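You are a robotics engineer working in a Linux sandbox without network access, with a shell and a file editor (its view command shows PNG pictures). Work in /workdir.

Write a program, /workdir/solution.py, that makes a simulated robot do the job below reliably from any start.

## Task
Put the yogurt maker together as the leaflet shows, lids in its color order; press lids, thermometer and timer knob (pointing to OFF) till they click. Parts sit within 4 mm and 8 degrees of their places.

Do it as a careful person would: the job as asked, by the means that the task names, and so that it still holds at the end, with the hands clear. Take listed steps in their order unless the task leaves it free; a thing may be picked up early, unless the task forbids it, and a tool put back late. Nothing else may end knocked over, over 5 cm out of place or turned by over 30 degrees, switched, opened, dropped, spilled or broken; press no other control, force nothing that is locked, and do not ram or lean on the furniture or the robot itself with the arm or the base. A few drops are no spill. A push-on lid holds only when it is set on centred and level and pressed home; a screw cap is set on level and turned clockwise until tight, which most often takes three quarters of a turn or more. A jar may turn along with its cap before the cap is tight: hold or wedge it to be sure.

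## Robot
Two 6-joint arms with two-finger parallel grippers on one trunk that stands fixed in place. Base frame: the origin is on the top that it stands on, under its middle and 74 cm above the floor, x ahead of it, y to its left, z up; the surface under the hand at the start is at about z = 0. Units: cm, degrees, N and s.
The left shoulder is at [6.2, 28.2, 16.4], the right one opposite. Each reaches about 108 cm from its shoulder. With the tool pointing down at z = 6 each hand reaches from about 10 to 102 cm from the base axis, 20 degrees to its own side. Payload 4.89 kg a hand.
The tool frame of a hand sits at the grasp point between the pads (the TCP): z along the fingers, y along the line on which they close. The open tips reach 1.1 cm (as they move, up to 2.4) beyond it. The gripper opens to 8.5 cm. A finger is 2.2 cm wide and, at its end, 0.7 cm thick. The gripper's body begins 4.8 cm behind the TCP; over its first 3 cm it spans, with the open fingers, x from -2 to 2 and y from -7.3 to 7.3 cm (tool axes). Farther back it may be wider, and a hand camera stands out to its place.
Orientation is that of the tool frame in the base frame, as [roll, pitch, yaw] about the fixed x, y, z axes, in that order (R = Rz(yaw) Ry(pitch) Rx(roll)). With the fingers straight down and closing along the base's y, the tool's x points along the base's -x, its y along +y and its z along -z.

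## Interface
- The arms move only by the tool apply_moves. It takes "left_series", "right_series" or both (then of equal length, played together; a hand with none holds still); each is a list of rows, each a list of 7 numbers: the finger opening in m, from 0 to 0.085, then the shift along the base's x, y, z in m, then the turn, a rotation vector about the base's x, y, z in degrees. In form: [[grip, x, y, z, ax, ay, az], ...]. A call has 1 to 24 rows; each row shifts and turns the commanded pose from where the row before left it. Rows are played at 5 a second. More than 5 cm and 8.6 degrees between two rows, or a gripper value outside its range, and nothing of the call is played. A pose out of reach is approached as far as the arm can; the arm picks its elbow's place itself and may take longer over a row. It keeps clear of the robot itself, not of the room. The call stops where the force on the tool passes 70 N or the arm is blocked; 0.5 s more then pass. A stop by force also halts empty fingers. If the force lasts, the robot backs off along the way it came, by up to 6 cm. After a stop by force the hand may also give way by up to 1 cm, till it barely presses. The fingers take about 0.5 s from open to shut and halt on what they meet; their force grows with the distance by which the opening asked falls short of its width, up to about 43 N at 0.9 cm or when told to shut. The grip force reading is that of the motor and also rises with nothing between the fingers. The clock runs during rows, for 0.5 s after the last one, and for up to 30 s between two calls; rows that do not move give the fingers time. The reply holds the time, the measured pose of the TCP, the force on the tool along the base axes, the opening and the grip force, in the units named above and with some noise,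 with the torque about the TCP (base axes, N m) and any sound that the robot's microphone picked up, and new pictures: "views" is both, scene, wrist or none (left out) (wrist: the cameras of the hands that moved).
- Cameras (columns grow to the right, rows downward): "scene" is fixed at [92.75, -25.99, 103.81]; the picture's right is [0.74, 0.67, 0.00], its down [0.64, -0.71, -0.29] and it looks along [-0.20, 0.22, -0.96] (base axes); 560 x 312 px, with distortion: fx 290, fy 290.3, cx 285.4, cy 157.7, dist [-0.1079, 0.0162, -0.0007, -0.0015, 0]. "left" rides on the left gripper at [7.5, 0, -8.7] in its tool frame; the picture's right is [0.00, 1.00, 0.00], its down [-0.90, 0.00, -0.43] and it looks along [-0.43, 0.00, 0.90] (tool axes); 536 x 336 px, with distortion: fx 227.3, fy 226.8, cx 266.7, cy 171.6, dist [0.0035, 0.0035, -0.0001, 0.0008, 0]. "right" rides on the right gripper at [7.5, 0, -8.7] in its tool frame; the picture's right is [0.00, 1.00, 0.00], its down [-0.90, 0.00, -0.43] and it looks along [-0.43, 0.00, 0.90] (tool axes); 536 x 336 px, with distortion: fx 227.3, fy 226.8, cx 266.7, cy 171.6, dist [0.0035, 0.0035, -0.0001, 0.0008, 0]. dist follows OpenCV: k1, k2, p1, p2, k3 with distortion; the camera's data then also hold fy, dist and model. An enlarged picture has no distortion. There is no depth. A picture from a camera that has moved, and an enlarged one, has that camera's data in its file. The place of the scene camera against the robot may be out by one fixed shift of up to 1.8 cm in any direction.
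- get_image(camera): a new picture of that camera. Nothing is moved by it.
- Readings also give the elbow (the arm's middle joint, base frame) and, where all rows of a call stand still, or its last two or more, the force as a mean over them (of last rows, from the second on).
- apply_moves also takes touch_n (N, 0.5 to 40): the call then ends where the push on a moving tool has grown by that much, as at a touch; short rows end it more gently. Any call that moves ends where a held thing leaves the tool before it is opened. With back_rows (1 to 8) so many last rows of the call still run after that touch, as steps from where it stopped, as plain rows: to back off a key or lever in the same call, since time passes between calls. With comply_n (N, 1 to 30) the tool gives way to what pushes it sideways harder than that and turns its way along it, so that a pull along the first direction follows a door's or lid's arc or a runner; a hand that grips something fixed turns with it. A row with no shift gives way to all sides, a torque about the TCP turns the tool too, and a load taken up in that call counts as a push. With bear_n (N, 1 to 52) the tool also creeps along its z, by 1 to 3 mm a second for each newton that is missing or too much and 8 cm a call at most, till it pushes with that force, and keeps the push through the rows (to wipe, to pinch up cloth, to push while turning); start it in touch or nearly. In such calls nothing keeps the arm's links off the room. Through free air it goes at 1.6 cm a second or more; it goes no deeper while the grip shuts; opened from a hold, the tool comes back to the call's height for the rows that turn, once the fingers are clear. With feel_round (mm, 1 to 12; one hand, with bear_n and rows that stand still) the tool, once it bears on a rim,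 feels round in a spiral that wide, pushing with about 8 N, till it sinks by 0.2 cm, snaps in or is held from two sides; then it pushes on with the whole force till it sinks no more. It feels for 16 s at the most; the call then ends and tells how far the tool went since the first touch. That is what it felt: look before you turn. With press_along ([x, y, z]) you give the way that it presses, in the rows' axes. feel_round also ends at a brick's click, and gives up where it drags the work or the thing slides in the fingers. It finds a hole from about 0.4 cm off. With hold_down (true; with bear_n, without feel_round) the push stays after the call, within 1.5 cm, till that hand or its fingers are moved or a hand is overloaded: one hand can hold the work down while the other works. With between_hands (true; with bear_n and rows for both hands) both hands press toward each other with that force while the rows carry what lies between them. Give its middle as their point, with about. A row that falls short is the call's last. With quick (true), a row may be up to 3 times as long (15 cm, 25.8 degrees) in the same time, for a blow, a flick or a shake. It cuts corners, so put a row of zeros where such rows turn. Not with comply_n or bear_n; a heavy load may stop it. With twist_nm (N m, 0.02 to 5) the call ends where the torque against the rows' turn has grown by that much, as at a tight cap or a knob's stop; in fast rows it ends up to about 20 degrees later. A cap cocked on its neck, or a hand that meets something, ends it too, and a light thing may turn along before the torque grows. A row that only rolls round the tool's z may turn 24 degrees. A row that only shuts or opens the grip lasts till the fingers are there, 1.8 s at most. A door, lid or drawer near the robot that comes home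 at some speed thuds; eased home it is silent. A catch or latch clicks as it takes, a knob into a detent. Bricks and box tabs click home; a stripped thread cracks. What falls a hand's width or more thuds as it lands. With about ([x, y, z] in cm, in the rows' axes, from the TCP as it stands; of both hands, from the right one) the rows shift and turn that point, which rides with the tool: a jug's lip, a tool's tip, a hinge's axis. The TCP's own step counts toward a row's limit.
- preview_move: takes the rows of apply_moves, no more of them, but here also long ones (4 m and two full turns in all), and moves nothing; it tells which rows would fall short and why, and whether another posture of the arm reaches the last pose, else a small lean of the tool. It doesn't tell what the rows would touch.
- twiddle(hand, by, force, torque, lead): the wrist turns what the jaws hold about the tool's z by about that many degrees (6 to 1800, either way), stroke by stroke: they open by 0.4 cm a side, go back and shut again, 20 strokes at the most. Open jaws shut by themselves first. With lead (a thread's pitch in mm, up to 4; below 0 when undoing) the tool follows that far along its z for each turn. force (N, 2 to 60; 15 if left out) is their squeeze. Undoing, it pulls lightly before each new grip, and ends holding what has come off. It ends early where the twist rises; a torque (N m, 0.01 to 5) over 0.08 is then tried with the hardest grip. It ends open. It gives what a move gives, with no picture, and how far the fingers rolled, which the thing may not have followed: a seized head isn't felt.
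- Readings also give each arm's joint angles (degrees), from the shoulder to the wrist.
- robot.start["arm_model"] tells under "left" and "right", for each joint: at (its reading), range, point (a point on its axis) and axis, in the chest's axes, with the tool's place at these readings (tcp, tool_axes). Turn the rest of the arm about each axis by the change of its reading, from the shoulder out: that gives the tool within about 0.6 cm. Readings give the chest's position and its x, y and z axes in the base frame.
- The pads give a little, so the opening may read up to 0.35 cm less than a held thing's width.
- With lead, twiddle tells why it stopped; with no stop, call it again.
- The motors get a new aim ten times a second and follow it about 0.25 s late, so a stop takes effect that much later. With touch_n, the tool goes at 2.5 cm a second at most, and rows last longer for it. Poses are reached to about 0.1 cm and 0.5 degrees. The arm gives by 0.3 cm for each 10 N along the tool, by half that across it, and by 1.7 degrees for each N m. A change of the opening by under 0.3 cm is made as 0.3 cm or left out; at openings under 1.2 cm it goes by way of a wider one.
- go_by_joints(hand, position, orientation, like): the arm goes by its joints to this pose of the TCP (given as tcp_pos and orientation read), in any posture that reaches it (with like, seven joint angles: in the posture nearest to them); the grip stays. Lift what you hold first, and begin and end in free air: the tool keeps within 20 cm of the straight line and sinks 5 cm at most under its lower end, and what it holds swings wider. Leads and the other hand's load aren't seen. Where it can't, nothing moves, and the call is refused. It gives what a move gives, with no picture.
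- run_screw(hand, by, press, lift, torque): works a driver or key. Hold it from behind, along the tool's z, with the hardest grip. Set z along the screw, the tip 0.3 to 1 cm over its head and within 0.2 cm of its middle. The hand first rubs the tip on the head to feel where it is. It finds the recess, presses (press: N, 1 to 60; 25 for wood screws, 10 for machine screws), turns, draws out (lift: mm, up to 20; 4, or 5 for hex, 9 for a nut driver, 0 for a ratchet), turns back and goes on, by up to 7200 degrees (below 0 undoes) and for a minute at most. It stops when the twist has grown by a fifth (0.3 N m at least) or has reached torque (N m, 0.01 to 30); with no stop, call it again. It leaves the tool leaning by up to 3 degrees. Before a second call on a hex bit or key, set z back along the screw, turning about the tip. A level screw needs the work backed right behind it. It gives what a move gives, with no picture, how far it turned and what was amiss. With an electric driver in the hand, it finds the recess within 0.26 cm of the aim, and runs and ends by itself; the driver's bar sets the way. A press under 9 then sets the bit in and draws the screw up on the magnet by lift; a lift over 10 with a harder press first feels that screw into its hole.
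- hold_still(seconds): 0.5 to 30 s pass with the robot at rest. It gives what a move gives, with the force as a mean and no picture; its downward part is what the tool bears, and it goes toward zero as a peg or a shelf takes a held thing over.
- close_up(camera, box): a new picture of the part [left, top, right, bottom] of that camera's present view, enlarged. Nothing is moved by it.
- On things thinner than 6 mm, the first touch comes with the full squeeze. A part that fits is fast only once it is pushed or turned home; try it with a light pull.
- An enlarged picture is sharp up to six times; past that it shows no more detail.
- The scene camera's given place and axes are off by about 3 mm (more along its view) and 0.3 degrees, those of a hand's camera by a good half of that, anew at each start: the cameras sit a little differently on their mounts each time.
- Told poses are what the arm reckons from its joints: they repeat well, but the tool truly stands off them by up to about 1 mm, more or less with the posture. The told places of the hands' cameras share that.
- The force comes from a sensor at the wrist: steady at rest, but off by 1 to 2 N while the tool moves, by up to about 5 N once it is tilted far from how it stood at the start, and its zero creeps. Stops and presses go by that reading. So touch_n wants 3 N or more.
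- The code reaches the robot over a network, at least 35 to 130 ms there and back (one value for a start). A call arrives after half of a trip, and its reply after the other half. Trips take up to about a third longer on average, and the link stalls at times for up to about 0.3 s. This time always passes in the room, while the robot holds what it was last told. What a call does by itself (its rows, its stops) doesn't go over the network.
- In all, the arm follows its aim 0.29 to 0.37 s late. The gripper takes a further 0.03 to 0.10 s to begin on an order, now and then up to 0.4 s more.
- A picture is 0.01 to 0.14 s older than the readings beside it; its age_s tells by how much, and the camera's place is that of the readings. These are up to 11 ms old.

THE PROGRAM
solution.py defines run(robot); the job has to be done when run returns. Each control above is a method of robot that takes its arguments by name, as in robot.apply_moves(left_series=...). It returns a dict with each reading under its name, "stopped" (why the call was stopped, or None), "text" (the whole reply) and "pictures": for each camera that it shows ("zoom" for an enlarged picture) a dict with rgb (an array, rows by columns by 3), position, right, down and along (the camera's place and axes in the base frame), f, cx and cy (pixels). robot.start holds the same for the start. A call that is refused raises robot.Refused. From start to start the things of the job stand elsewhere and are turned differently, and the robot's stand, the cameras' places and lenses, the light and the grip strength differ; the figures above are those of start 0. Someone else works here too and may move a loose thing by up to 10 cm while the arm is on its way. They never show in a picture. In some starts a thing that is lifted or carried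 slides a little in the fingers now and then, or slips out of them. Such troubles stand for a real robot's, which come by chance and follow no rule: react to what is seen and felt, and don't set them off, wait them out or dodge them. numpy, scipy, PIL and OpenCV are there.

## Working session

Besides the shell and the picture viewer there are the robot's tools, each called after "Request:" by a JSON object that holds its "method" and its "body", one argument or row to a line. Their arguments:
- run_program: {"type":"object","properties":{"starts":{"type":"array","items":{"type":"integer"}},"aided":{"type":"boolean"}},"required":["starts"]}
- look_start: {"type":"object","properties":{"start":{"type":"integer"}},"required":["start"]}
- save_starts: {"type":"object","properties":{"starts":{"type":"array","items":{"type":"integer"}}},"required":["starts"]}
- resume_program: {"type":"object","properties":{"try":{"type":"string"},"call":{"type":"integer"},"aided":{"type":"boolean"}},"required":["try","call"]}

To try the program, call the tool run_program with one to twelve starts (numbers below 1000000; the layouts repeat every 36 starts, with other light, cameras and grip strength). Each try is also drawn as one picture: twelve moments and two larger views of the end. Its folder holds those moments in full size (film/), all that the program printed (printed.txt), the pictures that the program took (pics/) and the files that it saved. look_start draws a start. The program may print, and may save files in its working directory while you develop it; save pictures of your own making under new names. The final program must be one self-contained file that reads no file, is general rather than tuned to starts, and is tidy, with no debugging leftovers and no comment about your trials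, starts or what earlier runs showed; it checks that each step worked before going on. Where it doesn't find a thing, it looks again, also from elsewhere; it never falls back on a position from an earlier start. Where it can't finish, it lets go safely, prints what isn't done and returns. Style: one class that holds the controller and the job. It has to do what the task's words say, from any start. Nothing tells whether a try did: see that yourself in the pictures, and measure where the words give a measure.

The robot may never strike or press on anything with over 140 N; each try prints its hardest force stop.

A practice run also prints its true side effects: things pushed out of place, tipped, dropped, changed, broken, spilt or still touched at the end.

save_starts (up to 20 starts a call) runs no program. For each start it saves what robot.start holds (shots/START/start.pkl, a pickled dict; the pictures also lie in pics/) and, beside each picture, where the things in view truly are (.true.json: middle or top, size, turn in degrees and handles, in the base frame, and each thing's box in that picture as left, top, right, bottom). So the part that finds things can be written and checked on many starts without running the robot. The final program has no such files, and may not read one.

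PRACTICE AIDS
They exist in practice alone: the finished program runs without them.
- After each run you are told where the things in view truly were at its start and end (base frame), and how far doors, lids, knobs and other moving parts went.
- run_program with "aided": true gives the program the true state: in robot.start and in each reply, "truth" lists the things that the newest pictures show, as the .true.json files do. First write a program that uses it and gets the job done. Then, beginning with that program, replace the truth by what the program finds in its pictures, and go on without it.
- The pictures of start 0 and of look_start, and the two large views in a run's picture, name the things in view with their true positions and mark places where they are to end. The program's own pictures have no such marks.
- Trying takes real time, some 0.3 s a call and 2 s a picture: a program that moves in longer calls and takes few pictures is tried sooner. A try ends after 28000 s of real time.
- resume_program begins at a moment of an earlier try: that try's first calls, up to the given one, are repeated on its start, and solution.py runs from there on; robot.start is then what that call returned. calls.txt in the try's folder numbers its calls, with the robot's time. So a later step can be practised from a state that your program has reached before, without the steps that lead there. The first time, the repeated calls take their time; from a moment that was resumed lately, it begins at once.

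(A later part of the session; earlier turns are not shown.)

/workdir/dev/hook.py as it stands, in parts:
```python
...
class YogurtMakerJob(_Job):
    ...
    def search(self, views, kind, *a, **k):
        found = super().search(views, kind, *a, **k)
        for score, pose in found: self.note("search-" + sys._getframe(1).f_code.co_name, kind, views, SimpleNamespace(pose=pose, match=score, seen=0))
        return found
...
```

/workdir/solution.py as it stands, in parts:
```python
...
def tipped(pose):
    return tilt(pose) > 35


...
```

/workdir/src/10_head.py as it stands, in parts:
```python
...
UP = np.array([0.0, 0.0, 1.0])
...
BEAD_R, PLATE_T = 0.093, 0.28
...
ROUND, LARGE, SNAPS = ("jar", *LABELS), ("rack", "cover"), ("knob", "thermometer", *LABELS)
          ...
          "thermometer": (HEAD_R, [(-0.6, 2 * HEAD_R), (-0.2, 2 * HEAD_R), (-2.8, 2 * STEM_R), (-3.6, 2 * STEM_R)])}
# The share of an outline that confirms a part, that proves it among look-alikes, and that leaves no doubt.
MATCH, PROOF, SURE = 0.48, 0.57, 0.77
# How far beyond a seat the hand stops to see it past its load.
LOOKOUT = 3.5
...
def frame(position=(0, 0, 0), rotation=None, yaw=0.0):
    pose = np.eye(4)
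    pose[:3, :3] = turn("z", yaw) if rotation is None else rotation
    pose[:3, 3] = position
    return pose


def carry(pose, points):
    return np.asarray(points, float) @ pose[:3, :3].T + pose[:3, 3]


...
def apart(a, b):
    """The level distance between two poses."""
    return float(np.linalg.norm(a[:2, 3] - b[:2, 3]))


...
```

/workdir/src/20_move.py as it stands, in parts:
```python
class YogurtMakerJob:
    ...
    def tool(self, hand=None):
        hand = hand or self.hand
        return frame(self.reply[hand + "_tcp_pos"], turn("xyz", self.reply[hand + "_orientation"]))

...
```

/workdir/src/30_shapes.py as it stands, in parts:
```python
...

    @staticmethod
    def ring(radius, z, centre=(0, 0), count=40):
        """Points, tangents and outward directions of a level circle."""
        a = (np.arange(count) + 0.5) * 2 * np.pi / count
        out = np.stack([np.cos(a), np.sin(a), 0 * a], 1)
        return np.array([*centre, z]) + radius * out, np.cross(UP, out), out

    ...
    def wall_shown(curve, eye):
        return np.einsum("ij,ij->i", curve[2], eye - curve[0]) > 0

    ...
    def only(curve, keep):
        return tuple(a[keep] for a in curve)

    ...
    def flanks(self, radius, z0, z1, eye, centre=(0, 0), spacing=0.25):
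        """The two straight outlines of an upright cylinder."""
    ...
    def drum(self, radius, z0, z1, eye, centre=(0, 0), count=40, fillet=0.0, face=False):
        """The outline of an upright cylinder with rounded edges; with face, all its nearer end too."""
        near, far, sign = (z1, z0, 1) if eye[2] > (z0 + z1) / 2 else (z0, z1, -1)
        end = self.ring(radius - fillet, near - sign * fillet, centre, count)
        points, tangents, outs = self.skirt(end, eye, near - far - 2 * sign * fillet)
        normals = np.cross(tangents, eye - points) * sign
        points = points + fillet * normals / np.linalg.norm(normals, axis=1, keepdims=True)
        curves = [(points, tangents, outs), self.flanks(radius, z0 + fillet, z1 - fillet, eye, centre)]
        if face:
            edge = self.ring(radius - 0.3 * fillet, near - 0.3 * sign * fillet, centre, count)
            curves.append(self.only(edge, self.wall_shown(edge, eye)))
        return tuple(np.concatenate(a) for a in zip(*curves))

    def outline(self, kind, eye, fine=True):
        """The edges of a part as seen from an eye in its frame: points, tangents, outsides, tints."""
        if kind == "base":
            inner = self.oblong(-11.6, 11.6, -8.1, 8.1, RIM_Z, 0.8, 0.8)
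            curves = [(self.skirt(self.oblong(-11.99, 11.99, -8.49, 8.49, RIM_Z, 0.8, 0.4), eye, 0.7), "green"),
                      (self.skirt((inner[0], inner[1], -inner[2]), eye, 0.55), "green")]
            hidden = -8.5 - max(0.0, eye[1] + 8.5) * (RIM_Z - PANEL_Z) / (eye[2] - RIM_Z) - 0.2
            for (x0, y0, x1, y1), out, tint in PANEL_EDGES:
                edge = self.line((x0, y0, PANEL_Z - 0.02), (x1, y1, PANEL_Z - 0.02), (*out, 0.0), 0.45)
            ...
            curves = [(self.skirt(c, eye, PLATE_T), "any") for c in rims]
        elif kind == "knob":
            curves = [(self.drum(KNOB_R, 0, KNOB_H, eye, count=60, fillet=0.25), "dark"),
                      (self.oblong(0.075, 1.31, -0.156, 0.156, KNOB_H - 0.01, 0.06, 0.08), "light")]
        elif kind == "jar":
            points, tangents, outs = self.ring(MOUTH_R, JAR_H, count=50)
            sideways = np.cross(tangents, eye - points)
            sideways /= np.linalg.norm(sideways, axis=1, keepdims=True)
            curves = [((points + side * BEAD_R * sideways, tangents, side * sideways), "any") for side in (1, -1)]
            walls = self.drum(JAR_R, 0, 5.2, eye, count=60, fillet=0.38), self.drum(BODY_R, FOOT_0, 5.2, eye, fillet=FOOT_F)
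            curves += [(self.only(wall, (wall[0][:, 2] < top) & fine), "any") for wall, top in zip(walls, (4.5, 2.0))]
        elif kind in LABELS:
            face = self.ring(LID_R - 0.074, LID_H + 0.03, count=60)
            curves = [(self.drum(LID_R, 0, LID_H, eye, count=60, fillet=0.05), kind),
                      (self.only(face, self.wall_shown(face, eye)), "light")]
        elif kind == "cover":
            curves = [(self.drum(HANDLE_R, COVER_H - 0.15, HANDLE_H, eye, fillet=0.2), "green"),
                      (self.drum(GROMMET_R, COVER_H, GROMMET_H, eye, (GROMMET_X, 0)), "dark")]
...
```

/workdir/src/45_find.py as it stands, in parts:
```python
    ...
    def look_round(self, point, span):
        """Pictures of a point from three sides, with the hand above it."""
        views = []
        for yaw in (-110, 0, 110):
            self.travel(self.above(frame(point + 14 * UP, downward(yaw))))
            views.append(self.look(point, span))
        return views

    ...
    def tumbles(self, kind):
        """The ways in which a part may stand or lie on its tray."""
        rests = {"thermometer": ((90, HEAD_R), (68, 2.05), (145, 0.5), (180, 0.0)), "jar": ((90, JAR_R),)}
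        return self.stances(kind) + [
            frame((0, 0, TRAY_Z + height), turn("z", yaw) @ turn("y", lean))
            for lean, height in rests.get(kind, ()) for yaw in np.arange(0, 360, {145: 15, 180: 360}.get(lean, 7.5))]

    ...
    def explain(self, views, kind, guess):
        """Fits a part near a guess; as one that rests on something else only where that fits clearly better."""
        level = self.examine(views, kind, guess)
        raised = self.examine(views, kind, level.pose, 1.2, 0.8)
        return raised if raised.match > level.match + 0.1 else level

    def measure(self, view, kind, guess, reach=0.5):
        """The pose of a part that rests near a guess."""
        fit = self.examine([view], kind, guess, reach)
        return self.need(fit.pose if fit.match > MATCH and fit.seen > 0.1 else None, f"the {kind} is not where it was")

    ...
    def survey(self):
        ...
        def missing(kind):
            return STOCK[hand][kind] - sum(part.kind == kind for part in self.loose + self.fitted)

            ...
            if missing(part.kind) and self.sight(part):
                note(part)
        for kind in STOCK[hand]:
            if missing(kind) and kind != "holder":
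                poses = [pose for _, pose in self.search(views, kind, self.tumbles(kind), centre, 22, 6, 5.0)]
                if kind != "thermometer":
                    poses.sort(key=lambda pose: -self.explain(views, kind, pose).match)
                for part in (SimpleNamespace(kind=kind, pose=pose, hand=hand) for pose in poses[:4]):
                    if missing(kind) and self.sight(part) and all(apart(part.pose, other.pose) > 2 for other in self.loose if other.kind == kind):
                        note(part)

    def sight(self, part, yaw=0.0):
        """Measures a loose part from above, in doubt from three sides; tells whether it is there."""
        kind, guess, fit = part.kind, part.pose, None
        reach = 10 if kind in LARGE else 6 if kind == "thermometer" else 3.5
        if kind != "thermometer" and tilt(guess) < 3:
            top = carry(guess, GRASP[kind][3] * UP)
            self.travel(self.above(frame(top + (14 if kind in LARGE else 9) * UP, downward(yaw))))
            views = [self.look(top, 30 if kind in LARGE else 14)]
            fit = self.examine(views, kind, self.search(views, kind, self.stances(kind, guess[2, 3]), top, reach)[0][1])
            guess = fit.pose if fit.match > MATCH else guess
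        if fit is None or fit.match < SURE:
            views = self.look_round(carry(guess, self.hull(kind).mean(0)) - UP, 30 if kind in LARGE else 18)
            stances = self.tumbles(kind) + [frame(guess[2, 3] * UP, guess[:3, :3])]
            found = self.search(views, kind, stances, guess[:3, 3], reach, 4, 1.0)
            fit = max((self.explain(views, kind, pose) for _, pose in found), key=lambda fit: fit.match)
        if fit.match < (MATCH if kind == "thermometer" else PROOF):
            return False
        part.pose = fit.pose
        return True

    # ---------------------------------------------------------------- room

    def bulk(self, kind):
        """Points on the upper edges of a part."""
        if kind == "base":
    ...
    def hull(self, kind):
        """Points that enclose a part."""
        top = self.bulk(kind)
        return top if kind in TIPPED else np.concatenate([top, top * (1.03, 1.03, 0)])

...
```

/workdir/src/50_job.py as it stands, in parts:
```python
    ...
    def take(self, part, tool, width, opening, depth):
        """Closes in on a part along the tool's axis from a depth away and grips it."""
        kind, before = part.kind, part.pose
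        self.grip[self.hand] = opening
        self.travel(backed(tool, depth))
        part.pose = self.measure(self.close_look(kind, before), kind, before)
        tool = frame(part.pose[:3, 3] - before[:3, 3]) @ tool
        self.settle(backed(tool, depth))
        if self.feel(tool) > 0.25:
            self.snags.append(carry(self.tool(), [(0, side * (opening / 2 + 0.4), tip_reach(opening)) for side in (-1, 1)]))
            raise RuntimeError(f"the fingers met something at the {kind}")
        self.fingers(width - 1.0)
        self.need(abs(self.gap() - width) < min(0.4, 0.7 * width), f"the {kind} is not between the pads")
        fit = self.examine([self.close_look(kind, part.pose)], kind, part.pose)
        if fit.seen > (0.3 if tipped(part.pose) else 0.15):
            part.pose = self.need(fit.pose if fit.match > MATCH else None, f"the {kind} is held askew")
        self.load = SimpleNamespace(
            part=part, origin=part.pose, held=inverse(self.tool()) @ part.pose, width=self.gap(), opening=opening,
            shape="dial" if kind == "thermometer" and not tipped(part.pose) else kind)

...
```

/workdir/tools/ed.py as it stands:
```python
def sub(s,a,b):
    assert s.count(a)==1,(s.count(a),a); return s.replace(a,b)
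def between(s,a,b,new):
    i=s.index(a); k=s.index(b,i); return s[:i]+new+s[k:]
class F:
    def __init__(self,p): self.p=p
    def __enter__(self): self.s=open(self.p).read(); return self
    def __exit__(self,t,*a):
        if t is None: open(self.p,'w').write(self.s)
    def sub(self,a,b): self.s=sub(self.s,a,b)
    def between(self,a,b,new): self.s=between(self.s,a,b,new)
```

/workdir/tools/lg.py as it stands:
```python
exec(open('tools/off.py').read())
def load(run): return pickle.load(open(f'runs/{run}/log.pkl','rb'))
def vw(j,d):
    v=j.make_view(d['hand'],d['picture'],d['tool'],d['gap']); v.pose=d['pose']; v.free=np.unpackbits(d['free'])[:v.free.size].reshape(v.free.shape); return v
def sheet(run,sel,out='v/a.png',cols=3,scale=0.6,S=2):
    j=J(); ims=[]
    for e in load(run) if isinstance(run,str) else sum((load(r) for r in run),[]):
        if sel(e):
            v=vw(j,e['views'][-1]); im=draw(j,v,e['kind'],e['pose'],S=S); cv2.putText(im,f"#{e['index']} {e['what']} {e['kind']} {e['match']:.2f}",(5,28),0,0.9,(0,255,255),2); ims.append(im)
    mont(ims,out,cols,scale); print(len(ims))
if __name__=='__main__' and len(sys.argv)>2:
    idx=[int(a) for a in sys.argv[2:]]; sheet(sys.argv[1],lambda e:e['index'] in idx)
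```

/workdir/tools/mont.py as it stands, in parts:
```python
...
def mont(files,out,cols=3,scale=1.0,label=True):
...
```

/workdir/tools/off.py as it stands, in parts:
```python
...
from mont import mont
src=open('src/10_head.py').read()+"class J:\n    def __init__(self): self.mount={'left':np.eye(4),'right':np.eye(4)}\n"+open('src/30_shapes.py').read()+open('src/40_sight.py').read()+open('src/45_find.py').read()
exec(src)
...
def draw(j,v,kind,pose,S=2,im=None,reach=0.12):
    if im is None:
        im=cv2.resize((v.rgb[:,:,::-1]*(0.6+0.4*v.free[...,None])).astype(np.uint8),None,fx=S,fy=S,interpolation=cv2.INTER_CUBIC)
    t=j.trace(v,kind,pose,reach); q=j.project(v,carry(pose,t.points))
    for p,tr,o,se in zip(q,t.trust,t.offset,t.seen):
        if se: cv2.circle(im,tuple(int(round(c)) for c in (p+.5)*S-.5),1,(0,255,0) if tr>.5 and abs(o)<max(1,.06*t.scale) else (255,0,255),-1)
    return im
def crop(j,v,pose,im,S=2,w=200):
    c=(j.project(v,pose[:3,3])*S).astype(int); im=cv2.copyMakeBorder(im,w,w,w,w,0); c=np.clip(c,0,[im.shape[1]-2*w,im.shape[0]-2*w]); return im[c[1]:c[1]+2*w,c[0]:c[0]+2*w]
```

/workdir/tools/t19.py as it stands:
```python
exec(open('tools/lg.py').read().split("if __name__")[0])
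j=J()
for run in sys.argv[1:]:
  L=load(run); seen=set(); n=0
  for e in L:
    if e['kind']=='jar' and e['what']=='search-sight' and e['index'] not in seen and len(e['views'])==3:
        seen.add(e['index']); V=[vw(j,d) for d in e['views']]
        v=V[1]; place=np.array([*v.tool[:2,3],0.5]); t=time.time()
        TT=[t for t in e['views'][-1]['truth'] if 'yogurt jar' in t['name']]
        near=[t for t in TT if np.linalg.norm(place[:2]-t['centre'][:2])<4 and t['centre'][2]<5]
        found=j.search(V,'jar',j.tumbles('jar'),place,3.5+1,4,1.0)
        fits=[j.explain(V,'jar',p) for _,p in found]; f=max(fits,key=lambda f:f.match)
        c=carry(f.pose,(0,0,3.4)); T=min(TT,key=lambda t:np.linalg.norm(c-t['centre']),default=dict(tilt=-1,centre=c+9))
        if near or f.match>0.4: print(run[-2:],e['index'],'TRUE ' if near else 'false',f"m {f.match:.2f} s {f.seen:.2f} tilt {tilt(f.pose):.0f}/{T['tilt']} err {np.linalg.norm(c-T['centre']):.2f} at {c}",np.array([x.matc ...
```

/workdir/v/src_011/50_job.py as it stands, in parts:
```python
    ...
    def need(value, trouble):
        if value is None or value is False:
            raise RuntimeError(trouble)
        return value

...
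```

```bash
cd /workdir && cat > tools/t22.py <<'EOF'
exec(open('tools/lg.py').read().split("if __name__")[0])
j=J(); ims=[]
for run,idx in (('029_start20',148),('029_start20',134),('029_start22',93)):
    e=[e for e in load(run) if e['index']==idx and e['what']=='search-sight'][0]; V=[vw(j,d) for d in e['views']]
    place=np.array([*V[1].tool[:2,3],0.5])
    f=max((j.explain(V,'jar',p) for _,p in j.search(V,'jar',j.tumbles('jar'),place,4.5,4,1.0)),key=lambda f:f.match)
    for v in V:
        im=draw(j,v,'jar',f.pose,S=3); ims.append(crop(j,v,frame(carry(f.pose,(0,0,3.4))),im,3,260))
mont(ims,'v/a.png',3,0.9)
EOF
python3 tools/t22.py
```

```text
(no output)
```

View /workdir/v/a.png

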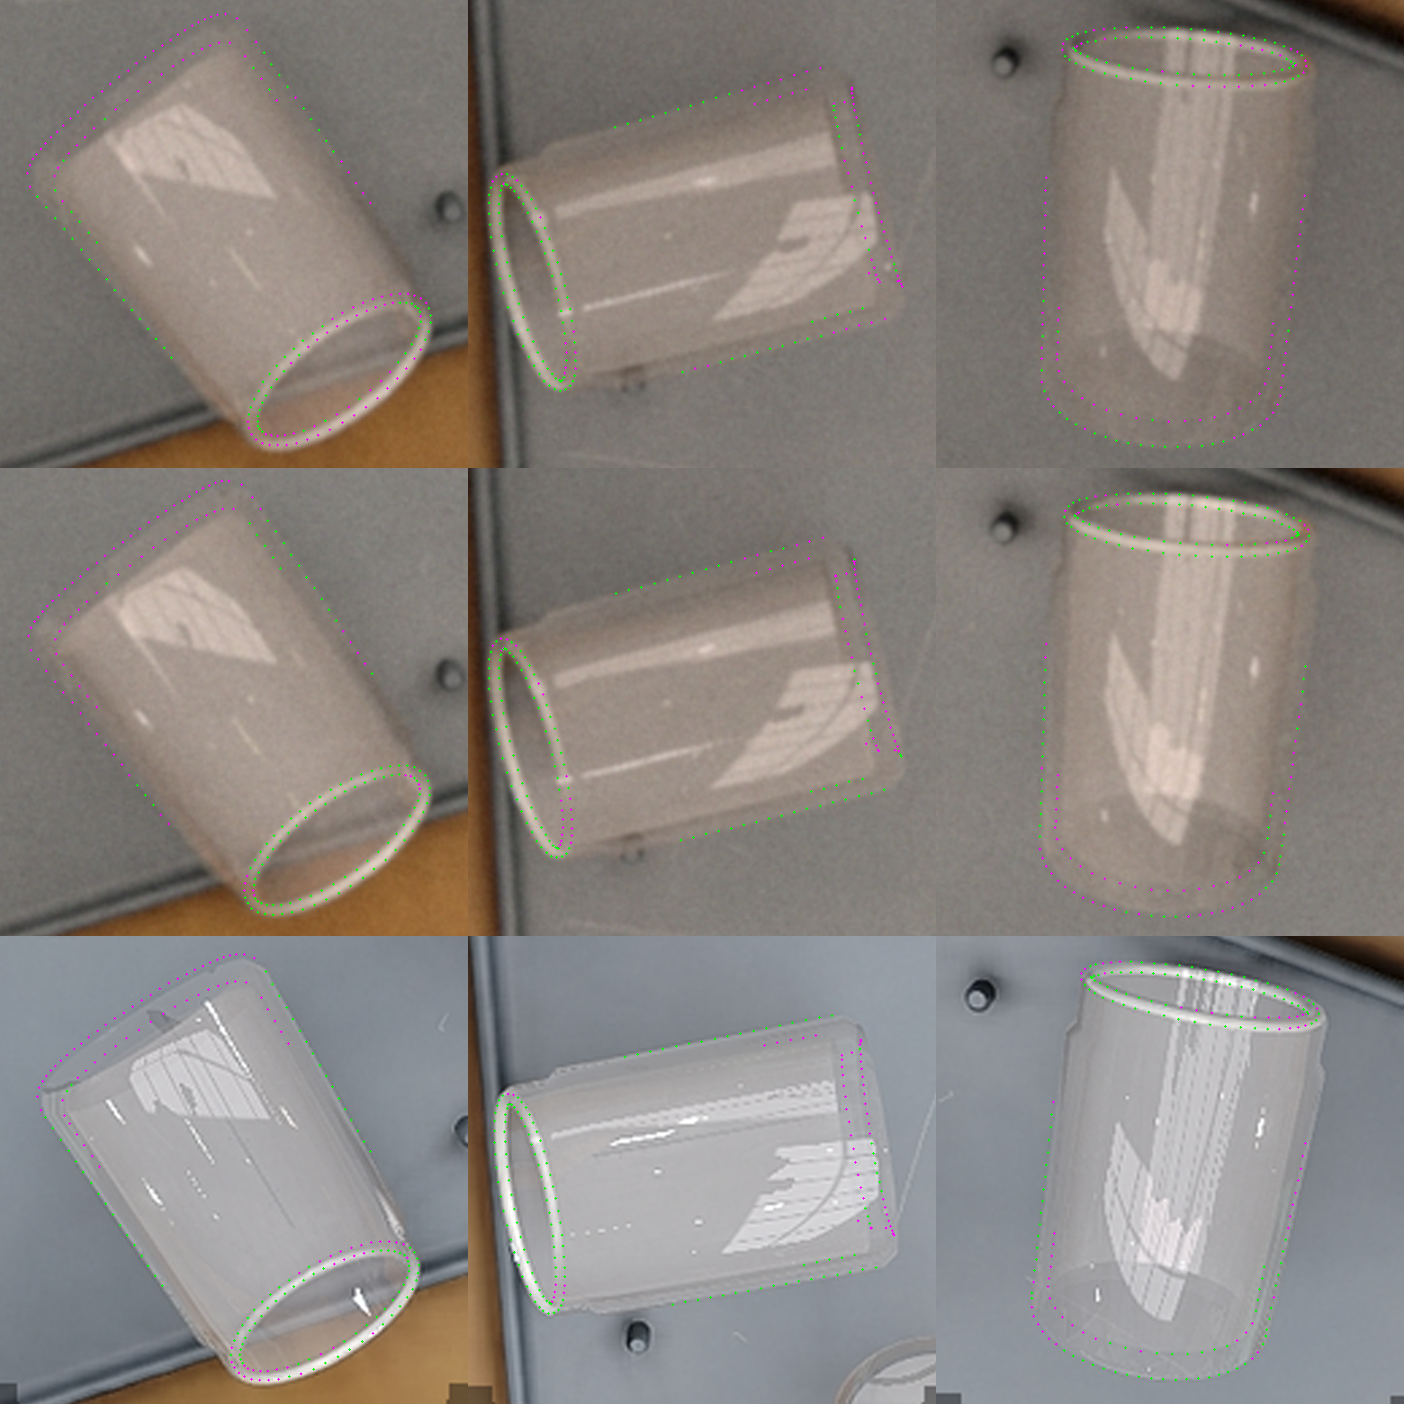

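```bash
cd /workdir && cat > /tmp/e4.py <<'EOF'
exec(open('tools/ed.py').read())
with F('src/30_shapes.py') as f:
    f.between('''        """The outline of an upright cylinder with rounded edges''', '''    def outline(self''', '''        """The outline of an upright cylinder with rounded edges; with face, all of an end that is in view."""
        curves = [self.flanks(radius, z0 + fillet, z1 - fillet, eye, centre)]
        for z, sign in ((z0, -1), (z1, 1)):
            end, in_view = self.ring(radius - fillet, z - sign * fillet, centre, count), sign * (eye[2] - z) > 0
            points, tangents, outs = self.only(end, self.wall_shown(end, eye) != in_view)
            normals = np.cross(tangents, eye - points) * np.sign(eye[2] - z)
            curves.append((points + fillet * normals / np.linalg.norm(normals, axis=1, keepdims=True), tangents, outs))
            if face and in_view:
                edge = self.ring(radius - 0.3 * fillet, z - 0.3 * sign * fillet, centre, count)
                curves.append(self.only(edge, self.wall_shown(edge, eye)))
        return tuple(np.concatenate(a) for a in zip(*curves))

''')
with F('src/10_head.py') as f:
    f.between('# The share of an outline that confirms', '# How far beyond a seat', '''# The share of an outline that has to be found, of clear glass too, and the share that leaves no doubt.
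MATCH, FAINT, SURE = 0.48, 0.4, 0.77
''')
with F('src/45_find.py') as f:
    f.between('''        if fit is None or fit.match < SURE:
            views = self.look_round''', '''    # ---------------------------------------------------------------- room''', '''        if fit is None or fit.match < SURE:
            middle = carry(guess, self.hull(kind).mean(0))
            views = self.look_round(middle - UP, 30 if kind in LARGE else 18)
            stances = self.tumbles(kind) + [frame(guess[2, 3] * UP, guess[:3, :3])]
            twins = [other.pose for other in self.loose + self.fitted if other.kind == kind and other is not part]
            guesses = [pose for score, pose in self.search(views, kind, stances, middle, max(reach, 6), 6, 1.0)
                       if score > 0.33 and all(apart(pose, twin) > 2 for twin in twins)]
            fit = max((self.explain(views, kind, pose) for pose in guesses[:4]), key=lambda fit: fit.match, default=None)
        if fit is None or fit.match < (FAINT if kind == "jar" else MATCH):
            return False
        part.pose = fit.pose
        return True

''')
    f.sub('''        reach = 10 if kind in LARGE else 6 if kind == "thermometer" else 3.5
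''', '''        reach = 10 if kind in LARGE else 3.5
''')
    f.sub('''if missing(kind) and self.sight(part) and all(apart(part.pose, other.pose) > 2 for other in self.loose if other.kind == kind):''', '''if missing(kind) and self.sight(part):''')
EOF
python3 /tmp/e4.py; sed -i 's/place,3.5+1,4,1.0/place,6,4,1.0/' tools/t19.py
(timeout 550 python3 tools/t19.py 029_start22 > /tmp/o1.txt & timeout 550 python3 tools/t19.py 029_start20 > /tmp/o2.txt; wait); cat /tmp/o1.txt /tmp/o2.txt | grep -v "tilt 0/0"
```

```text
22 46 TRUE  m 0.84 s 1.00 tilt 16/16 err 0.07 at [ 57.98 -28.17   4.4 ] [0.84 0.25 0.22 0.27] [0.63 0.27 0.27 0.25]
22 49 TRUE  m 0.90 s 1.00 tilt 15/16 err 0.08 at [ 57.97 -28.17   4.41] [0.9  0.28 0.26 0.26] [0.63 0.28 0.27 0.27]
22 93 TRUE  m 0.60 s 1.00 tilt 90/90 err 0.07 at [ 52.02 -52.43   2.9 ] [0.6  0.42 0.43 0.5 ] [0.5  0.48 0.44 0.44]
22 103 TRUE  m 0.62 s 1.00 tilt 90/90 err 0.05 at [ 52.03 -52.46   2.9 ] [0.62 0.42 0.47 0.38] [0.53 0.52 0.48 0.46]
22 108 TRUE  m 0.65 s 1.00 tilt 90/90 err 0.12 at [ 51.14 -39.11   2.9 ] [0.65 0.41 0.47 0.34] [0.67 0.65 0.58 0.55]
22 118 false m 0.48 s 0.64 tilt 97/81 err 0.63 at [ 54.58 -27.69   3.46] [0.33 0.29 0.41 0.48] [0.25 0.24 0.22 0.22]
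22 121 TRUE  m 0.69 s 1.00 tilt 81/81 err 0.12 at [ 54.54 -28.4    3.29] [0.69 0.43 0.69 0.43] [0.37 0.37 0.3  0.3 ]
22 132 TRUE  m 0.69 s 1.00 tilt 81/81 err 0.16 at [ 54.54 -28.44   3.32] [0.67 0.47 0.28 0.69] [0.42 0.39 0.34 0.34]
22 146 TRUE  m 0.69 s 1.00 tilt 81/81 err 0.12 at [ 54.9  -28.52   3.31] [0.67 0.43 0.45 0.69] [0.42 0.4  0.34 0.33]
22 152 false m 0.71 s 0.98 tilt 81/81 err 0.18 at [ 55.03 -28.57   3.3 ] [0.46 0.71 0.37 0.71] [0.34 0.32 0.27 0.26]
22 160 TRUE  m 0.76 s 1.00 tilt 81/81 err 0.15 at [ 55.24 -28.63   3.33] [0.76 0.37 0.43 0.76] [0.44 0.4  0.34 0.33]
22 164 TRUE  m 0.71 s 1.00 tilt 80/81 err 0.11 at [ 55.25 -28.6    3.32] [0.7  0.35 0.71 0.42] [0.42 0.4  0.35 0.34]
22 169 TRUE  m 0.71 s 1.00 tilt 90/90 err 0.16 at [ 53.61 -39.03   2.9 ] [0.71 0.4  0.41 0.71] [0.64 0.63 0.54 0.54]
20 134 TRUE  m 0.55 s 1.00 tilt 90/90 err 0.17 at [ 68.39 -42.28   3.03] [0.34 0.47 0.38 0.55] [0.5  0.49 0.45 0.43]
20 148 TRUE  m 0.46 s 1.00 tilt 90/90 err 0.12 at [ 68.4  -42.28   2.9 ] [0.33 0.46 0.23 0.27] [0.54 0.53 0.48 0.47]
20 165 false m 0.45 s 1.00 tilt 92/0 err 7.01 at [ 73.8  -10.81   2.62] [0.35 0.26 0.45 0.17] [0.24 0.23 0.22 0.21]
20 179 TRUE  m 0.47 s 1.00 tilt 90/90 err 0.12 at [ 68.41 -42.28   2.9 ] [0.34 0.47 0.37 0.29] [0.54 0.53 0.47 0.45]
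20 190 TRUE  m 0.54 s 1.00 tilt 90/90 err 0.17 at [ 68.39 -42.28   3.02] [0.34 0.48 0.24 0.54] [0.54 0.53 0.48 0.47]
```

```bash
cd /workdir && cat > /tmp/e5.py <<'EOF'
exec(open('tools/ed.py').read())
with F('src/30_shapes.py') as f:
    f.sub('''            curves = [((points + side * BEAD_R * sideways, tangents, side * sideways), "any") for side in (1, -1)]
''', '''            bead = "light" if eye[2] < np.linalg.norm(eye[:2]) else "any"
            curves = [((points + side * BEAD_R * sideways, tangents, side * sideways), bead) for side in (1, -1)]
''')
EOF
python3 /tmp/e5.py
(timeout 550 python3 tools/t19.py 029_start22 027_start22 > /tmp/o1.txt & timeout 550 python3 tools/t19.py 029_start20 > /tmp/o2.txt; wait); cat /tmp/o1.txt /tmp/o2.txt | grep -v "tilt 0/0" | grep -v "tilt 1[567]/"
```

```text
22 93 TRUE  m 0.56 s 1.00 tilt 90/90 err 0.07 at [ 52.02 -52.43   2.9 ] [0.56 0.36 0.34 0.35] [0.5  0.48 0.44 0.44]
22 103 TRUE  m 0.58 s 1.00 tilt 90/90 err 0.05 at [ 52.03 -52.45   2.9 ] [0.58 0.36 0.36 0.31] [0.53 0.52 0.48 0.46]
22 108 TRUE  m 0.62 s 1.00 tilt 90/90 err 0.12 at [ 51.15 -39.11   2.9 ] [0.62 0.37 0.4  0.42] [0.67 0.65 0.58 0.55]
22 121 TRUE  m 0.69 s 1.00 tilt 81/81 err 0.13 at [ 54.53 -28.42   3.32] [0.69 0.3  0.68 0.41] [0.37 0.37 0.3  0.3 ]
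22 132 TRUE  m 0.69 s 1.00 tilt 79/81 err 0.14 at [ 54.54 -28.4    3.38] [0.67 0.42 0.42 0.69] [0.42 0.39 0.34 0.34]
22 146 TRUE  m 0.66 s 1.00 tilt 81/81 err 0.13 at [ 54.88 -28.53   3.34] [0.65 0.35 0.29 0.66] [0.42 0.4  0.34 0.33]
22 152 false m 0.70 s 0.98 tilt 81/81 err 0.19 at [ 55.03 -28.58   3.32] [0.27 0.7  0.27 0.25] [0.34 0.32 0.27 0.26]
22 160 TRUE  m 0.75 s 1.00 tilt 81/81 err 0.15 at [ 55.24 -28.63   3.34] [0.75 0.44 0.44 0.75] [0.44 0.4  0.34 0.33]
22 164 TRUE  m 0.71 s 1.00 tilt 80/81 err 0.11 at [ 55.25 -28.6    3.32] [0.71 0.33 0.71 0.39] [0.42 0.4  0.35 0.34]
22 169 TRUE  m 0.69 s 1.00 tilt 90/90 err 0.16 at [ 53.61 -39.03   2.9 ] [0.69 0.34 0.37 0.69] [0.64 0.63 0.54 0.54]
22 98 false m 0.48 s 1.00 tilt 83/0 err 2.81 at [ 55.28 -19.99   3.3 ] [0.33 0.3  0.48 0.28] [0.27 0.27 0.27 0.26]
22 171 TRUE  m 0.69 s 1.00 tilt 90/90 err 0.09 at [ 58.65 -50.86   2.96] [0.68 0.39 0.35 0.69] [0.6  0.6  0.52 0.51]
22 181 TRUE  m 0.69 s 1.00 tilt 90/90 err 0.08 at [ 58.67 -50.86   2.96] [0.68 0.37 0.69 0.35] [0.59 0.58 0.51 0.5 ]
22 195 TRUE  m 0.69 s 1.00 tilt 90/90 err 0.07 at [ 58.64 -50.86   2.9 ] [0.36 0.69 0.33 0.35] [0.59 0.59 0.52 0.51]
22 200 TRUE  m 0.64 s 1.00 tilt 90/90 err 0.06 at [ 53.27 -36.85   2.9 ] [0.64 0.38 0.39 0.64] [0.56 0.54 0.51 0.48]
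22 204 TRUE  m 0.66 s 1.00 tilt 90/90 err 0.13 at [ 53.4  -36.88   2.9 ] [0.66 0.4  0.66 0.4 ] [0.61 0.57 0.51 0.51]
22 208 TRUE  m 0.64 s 1.00 tilt 90/90 err 0.07 at [ 53.64 -36.92   2.9 ] [0.64 0.41 0.64 0.41] [0.6  0.56 0.51 0.51]
22 212 TRUE  m 0.66 s 1.00 tilt 90/90 err 0.03 at [ 53.69 -36.92   2.9 ] [0.66 0.4  0.66 0.4 ] [0.6  0.57 0.52 0.51]
20 134 TRUE  m 0.54 s 1.00 tilt 90/90 err 0.20 at [ 68.39 -42.27   3.05] [0.29 0.54 0.19 0.51] [0.5  0.49 0.45 0.43]
20 148 TRUE  m 0.42 s 1.00 tilt 90/90 err 0.12 at [ 68.4  -42.28   2.9 ] [0.26 0.42 0.18 0.19] [0.54 0.53 0.48 0.47]
20 179 TRUE  m 0.42 s 1.00 tilt 90/90 err 0.12 at [ 68.42 -42.28   2.9 ] [0.27 0.42 0.19 0.29] [0.54 0.53 0.47 0.45]
20 190 TRUE  m 0.50 s 1.00 tilt 89/90 err 0.15 at [ 68.41 -42.28   3.  ] [0.29 0.46 0.22 0.5 ] [0.54 0.53 0.48 0.47]
20 207 false m 0.41 s 1.00 tilt 83/0 err 7.87 at [ 73.76 -13.33   2.89] [0.26 0.41 0.26 0.24] [0.28 0.27 0.23 0.23]
```

```bash
cd /workdir && cat > /tmp/e6.py <<'EOF'
exec(open('tools/ed.py').read())
with F('src/30_shapes.py') as f:
    f.sub('''            bead = "light" if eye[2] < np.linalg.norm(eye[:2]) else "any"
            curves = [((points + side * BEAD_R * sideways, tangents, side * sideways), bead) for side in (1, -1)]
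''','''            curves = [((points + side * BEAD_R * sideways, tangents, side * sideways), "any") for side in (1, -1)]
''')
with F('src/45_find.py') as f:
    f.sub('''fit.pose if fit.match > MATCH and fit.seen > 0.1 else None''','''fit.pose if self.fits(kind, fit) and fit.seen > 0.1 else None''')
    f.sub('''        if fit is None or fit.match < (FAINT if kind == "jar" else MATCH):''','''        if fit is None or not self.fits(kind, fit):''')
    f.sub('''    def measure(self''','''    @staticmethod
    def fits(kind, fit):
        return fit.match > (FAINT if kind == "jar" and tipped(fit.pose) else MATCH)

    def measure(self''')
with F('src/50_job.py') as f:
    f.sub('''self.need(fit.pose if fit.match > MATCH else None, f"the {kind} is held askew")''','''self.need(fit.pose if self.fits(kind, fit) else None, f"the {kind} is held askew")''')
EOF
python3 /tmp/e6.py; ./x.sh "dev/slip.py dev/d1.py"; python3 -c "import ast;ast.parse(open('solution.py').read())"
```

```text
(no output)
```

Request:
{"method": "run_program", "body": {
  "starts": [20,23,16],
  "aided": true
}}

```text
start 20: the program ran to its end; ended at 852 s after 462 calls; force stops 0; side effects: none; picture: runs/030_start20/film.png
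truly, at the start (base frame, cm): yogurt maker base middle [66.2, -1.9, 2.9], turned 88.0 degrees; jar rack middle [54.6, -29.1, 2.8], turned 89.0 degrees; yogurt jar middle [75.0, -37.1, 3.9], turned 89.0 degrees; yogurt jar middle [67.1, -37.1, 3.9], turned 89.0 degrees; yogurt jar middle [75.0, -29.2, 3.9], turned 89.0 degrees; yogurt jar middle [67.1, -29.2, 3.9], turned 89.0 degrees; yogurt jar middle [75.1, -21.3, 3.9], turned 89.0 degrees; yogurt jar middle [67.6, -20.2, 3.9], turned 8.0 degrees; clear cover middle [54.3, 27.0, 4.4], turned 90.0 degrees; red jar lid middle [67.2, 26.0, 1.1], turned 90.0 degrees; red jar lid middle [75.0, 34.0, 1.1], turned 90.0 degrees; yellow jar lid middle [75.0, 18.0, 1.1], turned 90.0 degrees; yellow jar lid middle [67.2, 34.0, 1.1], turned 90.0 degrees; blue jar lid middle [75.0, 26.0, 1.1], turned 90.0 degrees; blue jar lid middle [67.2, 18.0, 1.1], turned 90.0 degrees; dial thermometer middle [72.3, 40.8, 3.4], turned 90.0 degrees
truly, at the end (base frame, cm): yogurt maker base middle [66.2, -1.9, 2.9], turned 88.0 degrees; jar rack middle [64.1, -1.8, 4.5], turned 88.0 degrees; yogurt jar middle [68.3, 5.2, 5.6], turned -131.0 degrees; yogurt jar middle [60.5, 5.5, 5.6], turned 44.0 degrees; yogurt jar middle [68.0, -2.0, 5.6], turned 77.0 degrees; yogurt jar middle [67.7, -9.2, 5.6], turned 9.0 degrees; yogurt jar middle [60.2, -1.7, 5.6], turned 34.0 degrees; yogurt jar middle [59.9, -8.8, 5.6], turned 52.0 degrees; clear cover middle [54.3, 27.0, 4.4], turned 90.0 degrees; red jar lid middle [67.2, 26.0, 1.1], turned 90.0 degrees; red jar lid middle [75.0, 34.0, 1.1], turned 90.0 degrees; yellow jar lid middle [75.0, 18.0, 1.1], turned 90.0 degrees; yellow jar lid middle [67.2, 34.0, 1.1], turned 90.0 degrees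; blue jar lid middle [75.0, 26.0, 1.1], turned 90.0 degrees; blue jar lid middle [67.2, 18.0, 1.1], turned 90.0 degrees; dial thermometer middle [72.3, 40.8, 3.4], turned 90.0 degrees
HEARD c96 161.4 ['heard: thud']
STAGED drop of jar c96
Trying again: the jar slipped out of the fingers
HEARD c140 231.1 ['heard: thud']
STAGED drop of jar c140
Trying again: the jar slipped out of the fingers
NOT SIGHTED jar c155
NOT SIGHTED jar c162
NOT SIGHTED jar c169
NOT SIGHTED jar c176
HEARD c231 419.3 ['heard: thud']
STAGED drop of jar c231
Trying again: the jar slipped out of the fingers
HEARD c281 506.2 ['heard: thud']
STAGED drop of jar c281
Trying again: the jar slipped out of the fingers
STAGED drop of jar c321
Trying again: the jar slipped out of the fingers
HEARD c373 664.3 ['heard: thud']
STAGED drop of jar c373
Trying again: the jar slipped out of the fingers
Not finished: practice ends here. Not fitted: cover, red, red, yellow, yellow, blue, blue, thermometer.

start 23: the program ran to its end; ended at 872 s after 472 calls; force stops 0; side effects: none; picture: runs/030_start23/film.png
truly, at the start (base frame, cm): yogurt maker base middle [60.9, -0.5, 2.9], turned 89.0 degrees; jar rack middle [49.3, -28.9, 2.8], turned 86.0 degrees; yogurt jar middle [69.1, -38.0, 3.9], turned 86.0 degrees; yogurt jar middle [61.2, -37.5, 3.9], turned 86.0 degrees; yogurt jar middle [69.6, -30.1, 3.9], turned 86.0 degrees; yogurt jar middle [61.7, -29.6, 3.9], turned 86.0 degrees; yogurt jar middle [70.1, -22.2, 3.9], turned 86.0 degrees; yogurt jar middle [62.2, -21.7, 3.9], turned 86.0 degrees; clear cover middle [49.3, 27.0, 4.4], turned 90.0 degrees; red jar lid middle [62.2, 26.0, 1.1], turned 90.0 degrees; red jar lid middle [70.0, 34.0, 1.1], turned 90.0 degrees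; yellow jar lid middle [70.0, 18.0, 1.1], turned 90.0 degrees; yellow jar lid middle [62.2, 34.0, 1.1], turned 90.0 degrees; blue jar lid middle [70.0, 26.0, 1.1], turned 90.0 degrees; blue jar lid middle [62.2, 18.0, 1.1], turned 90.0 degrees; dial thermometer middle [67.3, 40.8, 3.4], turned 90.0 degrees
truly, at the end (base frame, cm): yogurt maker base middle [60.9, -0.5, 2.9], turned 89.0 degrees; jar rack middle [58.8, -0.4, 4.5], turned 89.0 degrees; yogurt jar middle [62.8, 6.8, 5.6], turned 142.0 degrees; yogurt jar middle [55.0, 6.8, 5.6], turned 36.0 degrees; yogurt jar middle [62.7, -0.4, 5.6], turned 43.0 degrees; yogurt jar middle [54.9, -0.3, 5.6], turned 83.0 degrees; yogurt jar middle [62.6, -7.6, 5.6], turned 6.0 degrees; yogurt jar middle [54.9, -7.5, 5.6], turned 85.0 degrees; clear cover middle [49.3, 27.0, 4.4], turned 90.0 degrees; red jar lid middle [62.2, 26.0, 1.1], turned 90.0 degrees; red jar lid middle [70.0, 34.0, 1.1], turned 90.0 degrees; yellow jar lid middle [70.0, 18.0, 1.1], turned 90.0 degrees; yellow jar lid middle [62.2, 34.0, 1.1], turned 90.0 degrees; blue jar lid middle [70.0, 26.0, 1.1], turned 90.0 degrees; blue jar lid middle [62.2, 18.0, 1.1], turned 90.0 degrees; dial thermometer middle [67.3, 40.8, 3.4], turned 90.0 degrees
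STAGED drop of jar c106
Trying again: the jar slipped out of the fingers
STOP c131 232.2 stopped in row 4 (right hand): the held thing left the tool; the commanded pose is now the measured one
Trying again: the jar slipped out of the fingers
NOT SIGHTED jar c145
NOT SIGHTED jar c152
NOT SIGHTED jar c159
NOT SIGHTED jar c166
SLID jar c190 [ 0.14 -0.02  0.47] [0. 0. 0.] gap 4.64
HEARD c215 401.8 ['heard: thud']
STAGED drop of jar c215
Trying again: the jar slipped out of the fingers
HEARD c256 471.7 ['heard: thud']
STAGED drop of jar c256
Trying again: the jar slipped out of the fingers
HEARD c300 544.8 ['heard: thud']
STAGED drop of jar c300
Trying again: the jar slipped out of the fingers
STAGED drop of jar c342
Trying again: the jar slipped out of the fingers
SLID jar c367 [ 0.1  -0.03 -0.11] [ 0. -0. -0.] gap 4.76
HEARD c389 693.5 ['heard: thud']
STAGED drop of jar c389
Trying again: the jar slipped out of the fingers
Not finished: practice ends here. Not fitted: cover, red, red, yellow, yellow, blue, blue, thermometer.

start 16: the program ran to its end; ended at 1318 s after 645 calls; force stops 0; side effects: none; picture: runs/030_start16/film.png
truly, at the start (base frame, cm): yogurt maker base middle [48.6, -0.1, 2.9], turned 93.0 degrees; jar rack middle [39.7, -29.8, 2.8], turned 92.0 degrees; yogurt jar middle [60.3, -37.0, 3.9], turned 92.0 degrees; yogurt jar middle [52.4, -37.2, 3.9], turned 92.0 degrees; yogurt jar middle [60.1, -29.1, 3.9], turned 92.0 degrees; yogurt jar middle [52.2, -29.3, 3.9], turned 92.0 degrees; yogurt jar middle [59.9, -21.2, 3.9], turned 92.0 degrees; yogurt jar middle [52.0, -21.4, 3.9], turned 92.0 degrees; clear cover middle [39.3, 27.0, 4.4], turned 90.0 degrees; red jar lid middle [52.2, 26.0, 1.1], turned 90.0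 degrees; red jar lid middle [60.0, 34.0, 1.1], turned 90.0 degrees; yellow jar lid middle [60.0, 18.0, 1.1], turned 90.0 degrees; yellow jar lid middle [52.2, 34.0, 1.1], turned 90.0 degrees; blue jar lid middle [60.0, 26.0, 1.1], turned 90.0 degrees; blue jar lid middle [52.2, 18.0, 1.1], turned 90.0 degrees; dial thermometer middle [57.3, 40.8, 3.4], turned 90.0 degrees
truly, at the end (base frame, cm): yogurt maker base middle [48.6, -0.1, 2.9], turned 93.0 degrees; jar rack middle [46.4, -0.2, 4.5], turned 93.0 degrees; yogurt jar middle [42.2, 6.8, 5.6], turned 40.0 degrees; yogurt jar middle [50.3, 0.0, 5.6], turned 43.0 degrees; yogurt jar middle [50.0, 7.2, 5.6], turned 45.0 degrees; yogurt jar middle [50.6, -7.2, 5.6], turned 92.0 degrees; yogurt jar middle [42.6, -0.3, 5.6], turned 110.0 degrees; yogurt jar middle [42.9, -7.6, 5.6], turned -180.0 degrees; clear cover middle [39.3, 27.0, 4.4], turned 90.0 degrees; red jar lid middle [52.2, 26.0, 1.1], turned 90.0 degrees; red jar lid middle [60.0, 34.0, 1.1], turned 90.0 degrees; yellow jar lid middle [60.0, 18.0, 1.1], turned 90.0 degrees; yellow jar lid middle [52.2, 34.0, 1.1], turned 90.0 degrees; blue jar lid middle [60.0, 26.0, 1.1], turned 90.0 degrees; blue jar lid middle [52.2, 18.0, 1.1], turned 90.0 degrees; dial thermometer middle [57.3, 40.8, 3.4], turned 90.0 degrees
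HEARD c98 172.9 ['heard: thud']
STAGED drop of jar c98
Trying again: the jar slipped out of the fingers
SLID jar c122 [-0.03  0.12  0.58] [-0.  0. -0.] gap 4.62
HEARD c141 244.1 ['heard: thud']
STAGED drop of jar c141
Trying again: the jar slipped out of the fingers
NOT SIGHTED jar c156
NOT SIGHTED jar c163
NOT SIGHTED jar c170
NOT SIGHTED jar c177
HEARD c211 389.0 ['heard: thud']
STAGED drop of jar c211
Trying again: the jar slipped out of the fingers
HEARD c268 498.7 ['heard: thud']
STAGED drop of jar c268
Trying again: the jar slipped out of the fingers
STAGED drop of jar c318
Trying again: the jar slipped out of the fingers
NOT SIGHTED jar c333
NOT SIGHTED jar c347
NOT SIGHTED jar c354
NOT SIGHTED jar c433
HEARD c492 981.0 ['heard: thud']
STAGED drop of jar c492
Trying again: the jar slipped out of the fingers
HEARD c558 1132.6 ['heard: thud']
STOP c558 1132.6 stopped in row 5 (right hand): the held thing left the tool; the commanded pose is now the measured one
Trying again: the jar slipped out of the fingers
Not finished: practice ends here. Not fitted: cover, red, red, yellow, yellow, blue, blue, thermometer.
```

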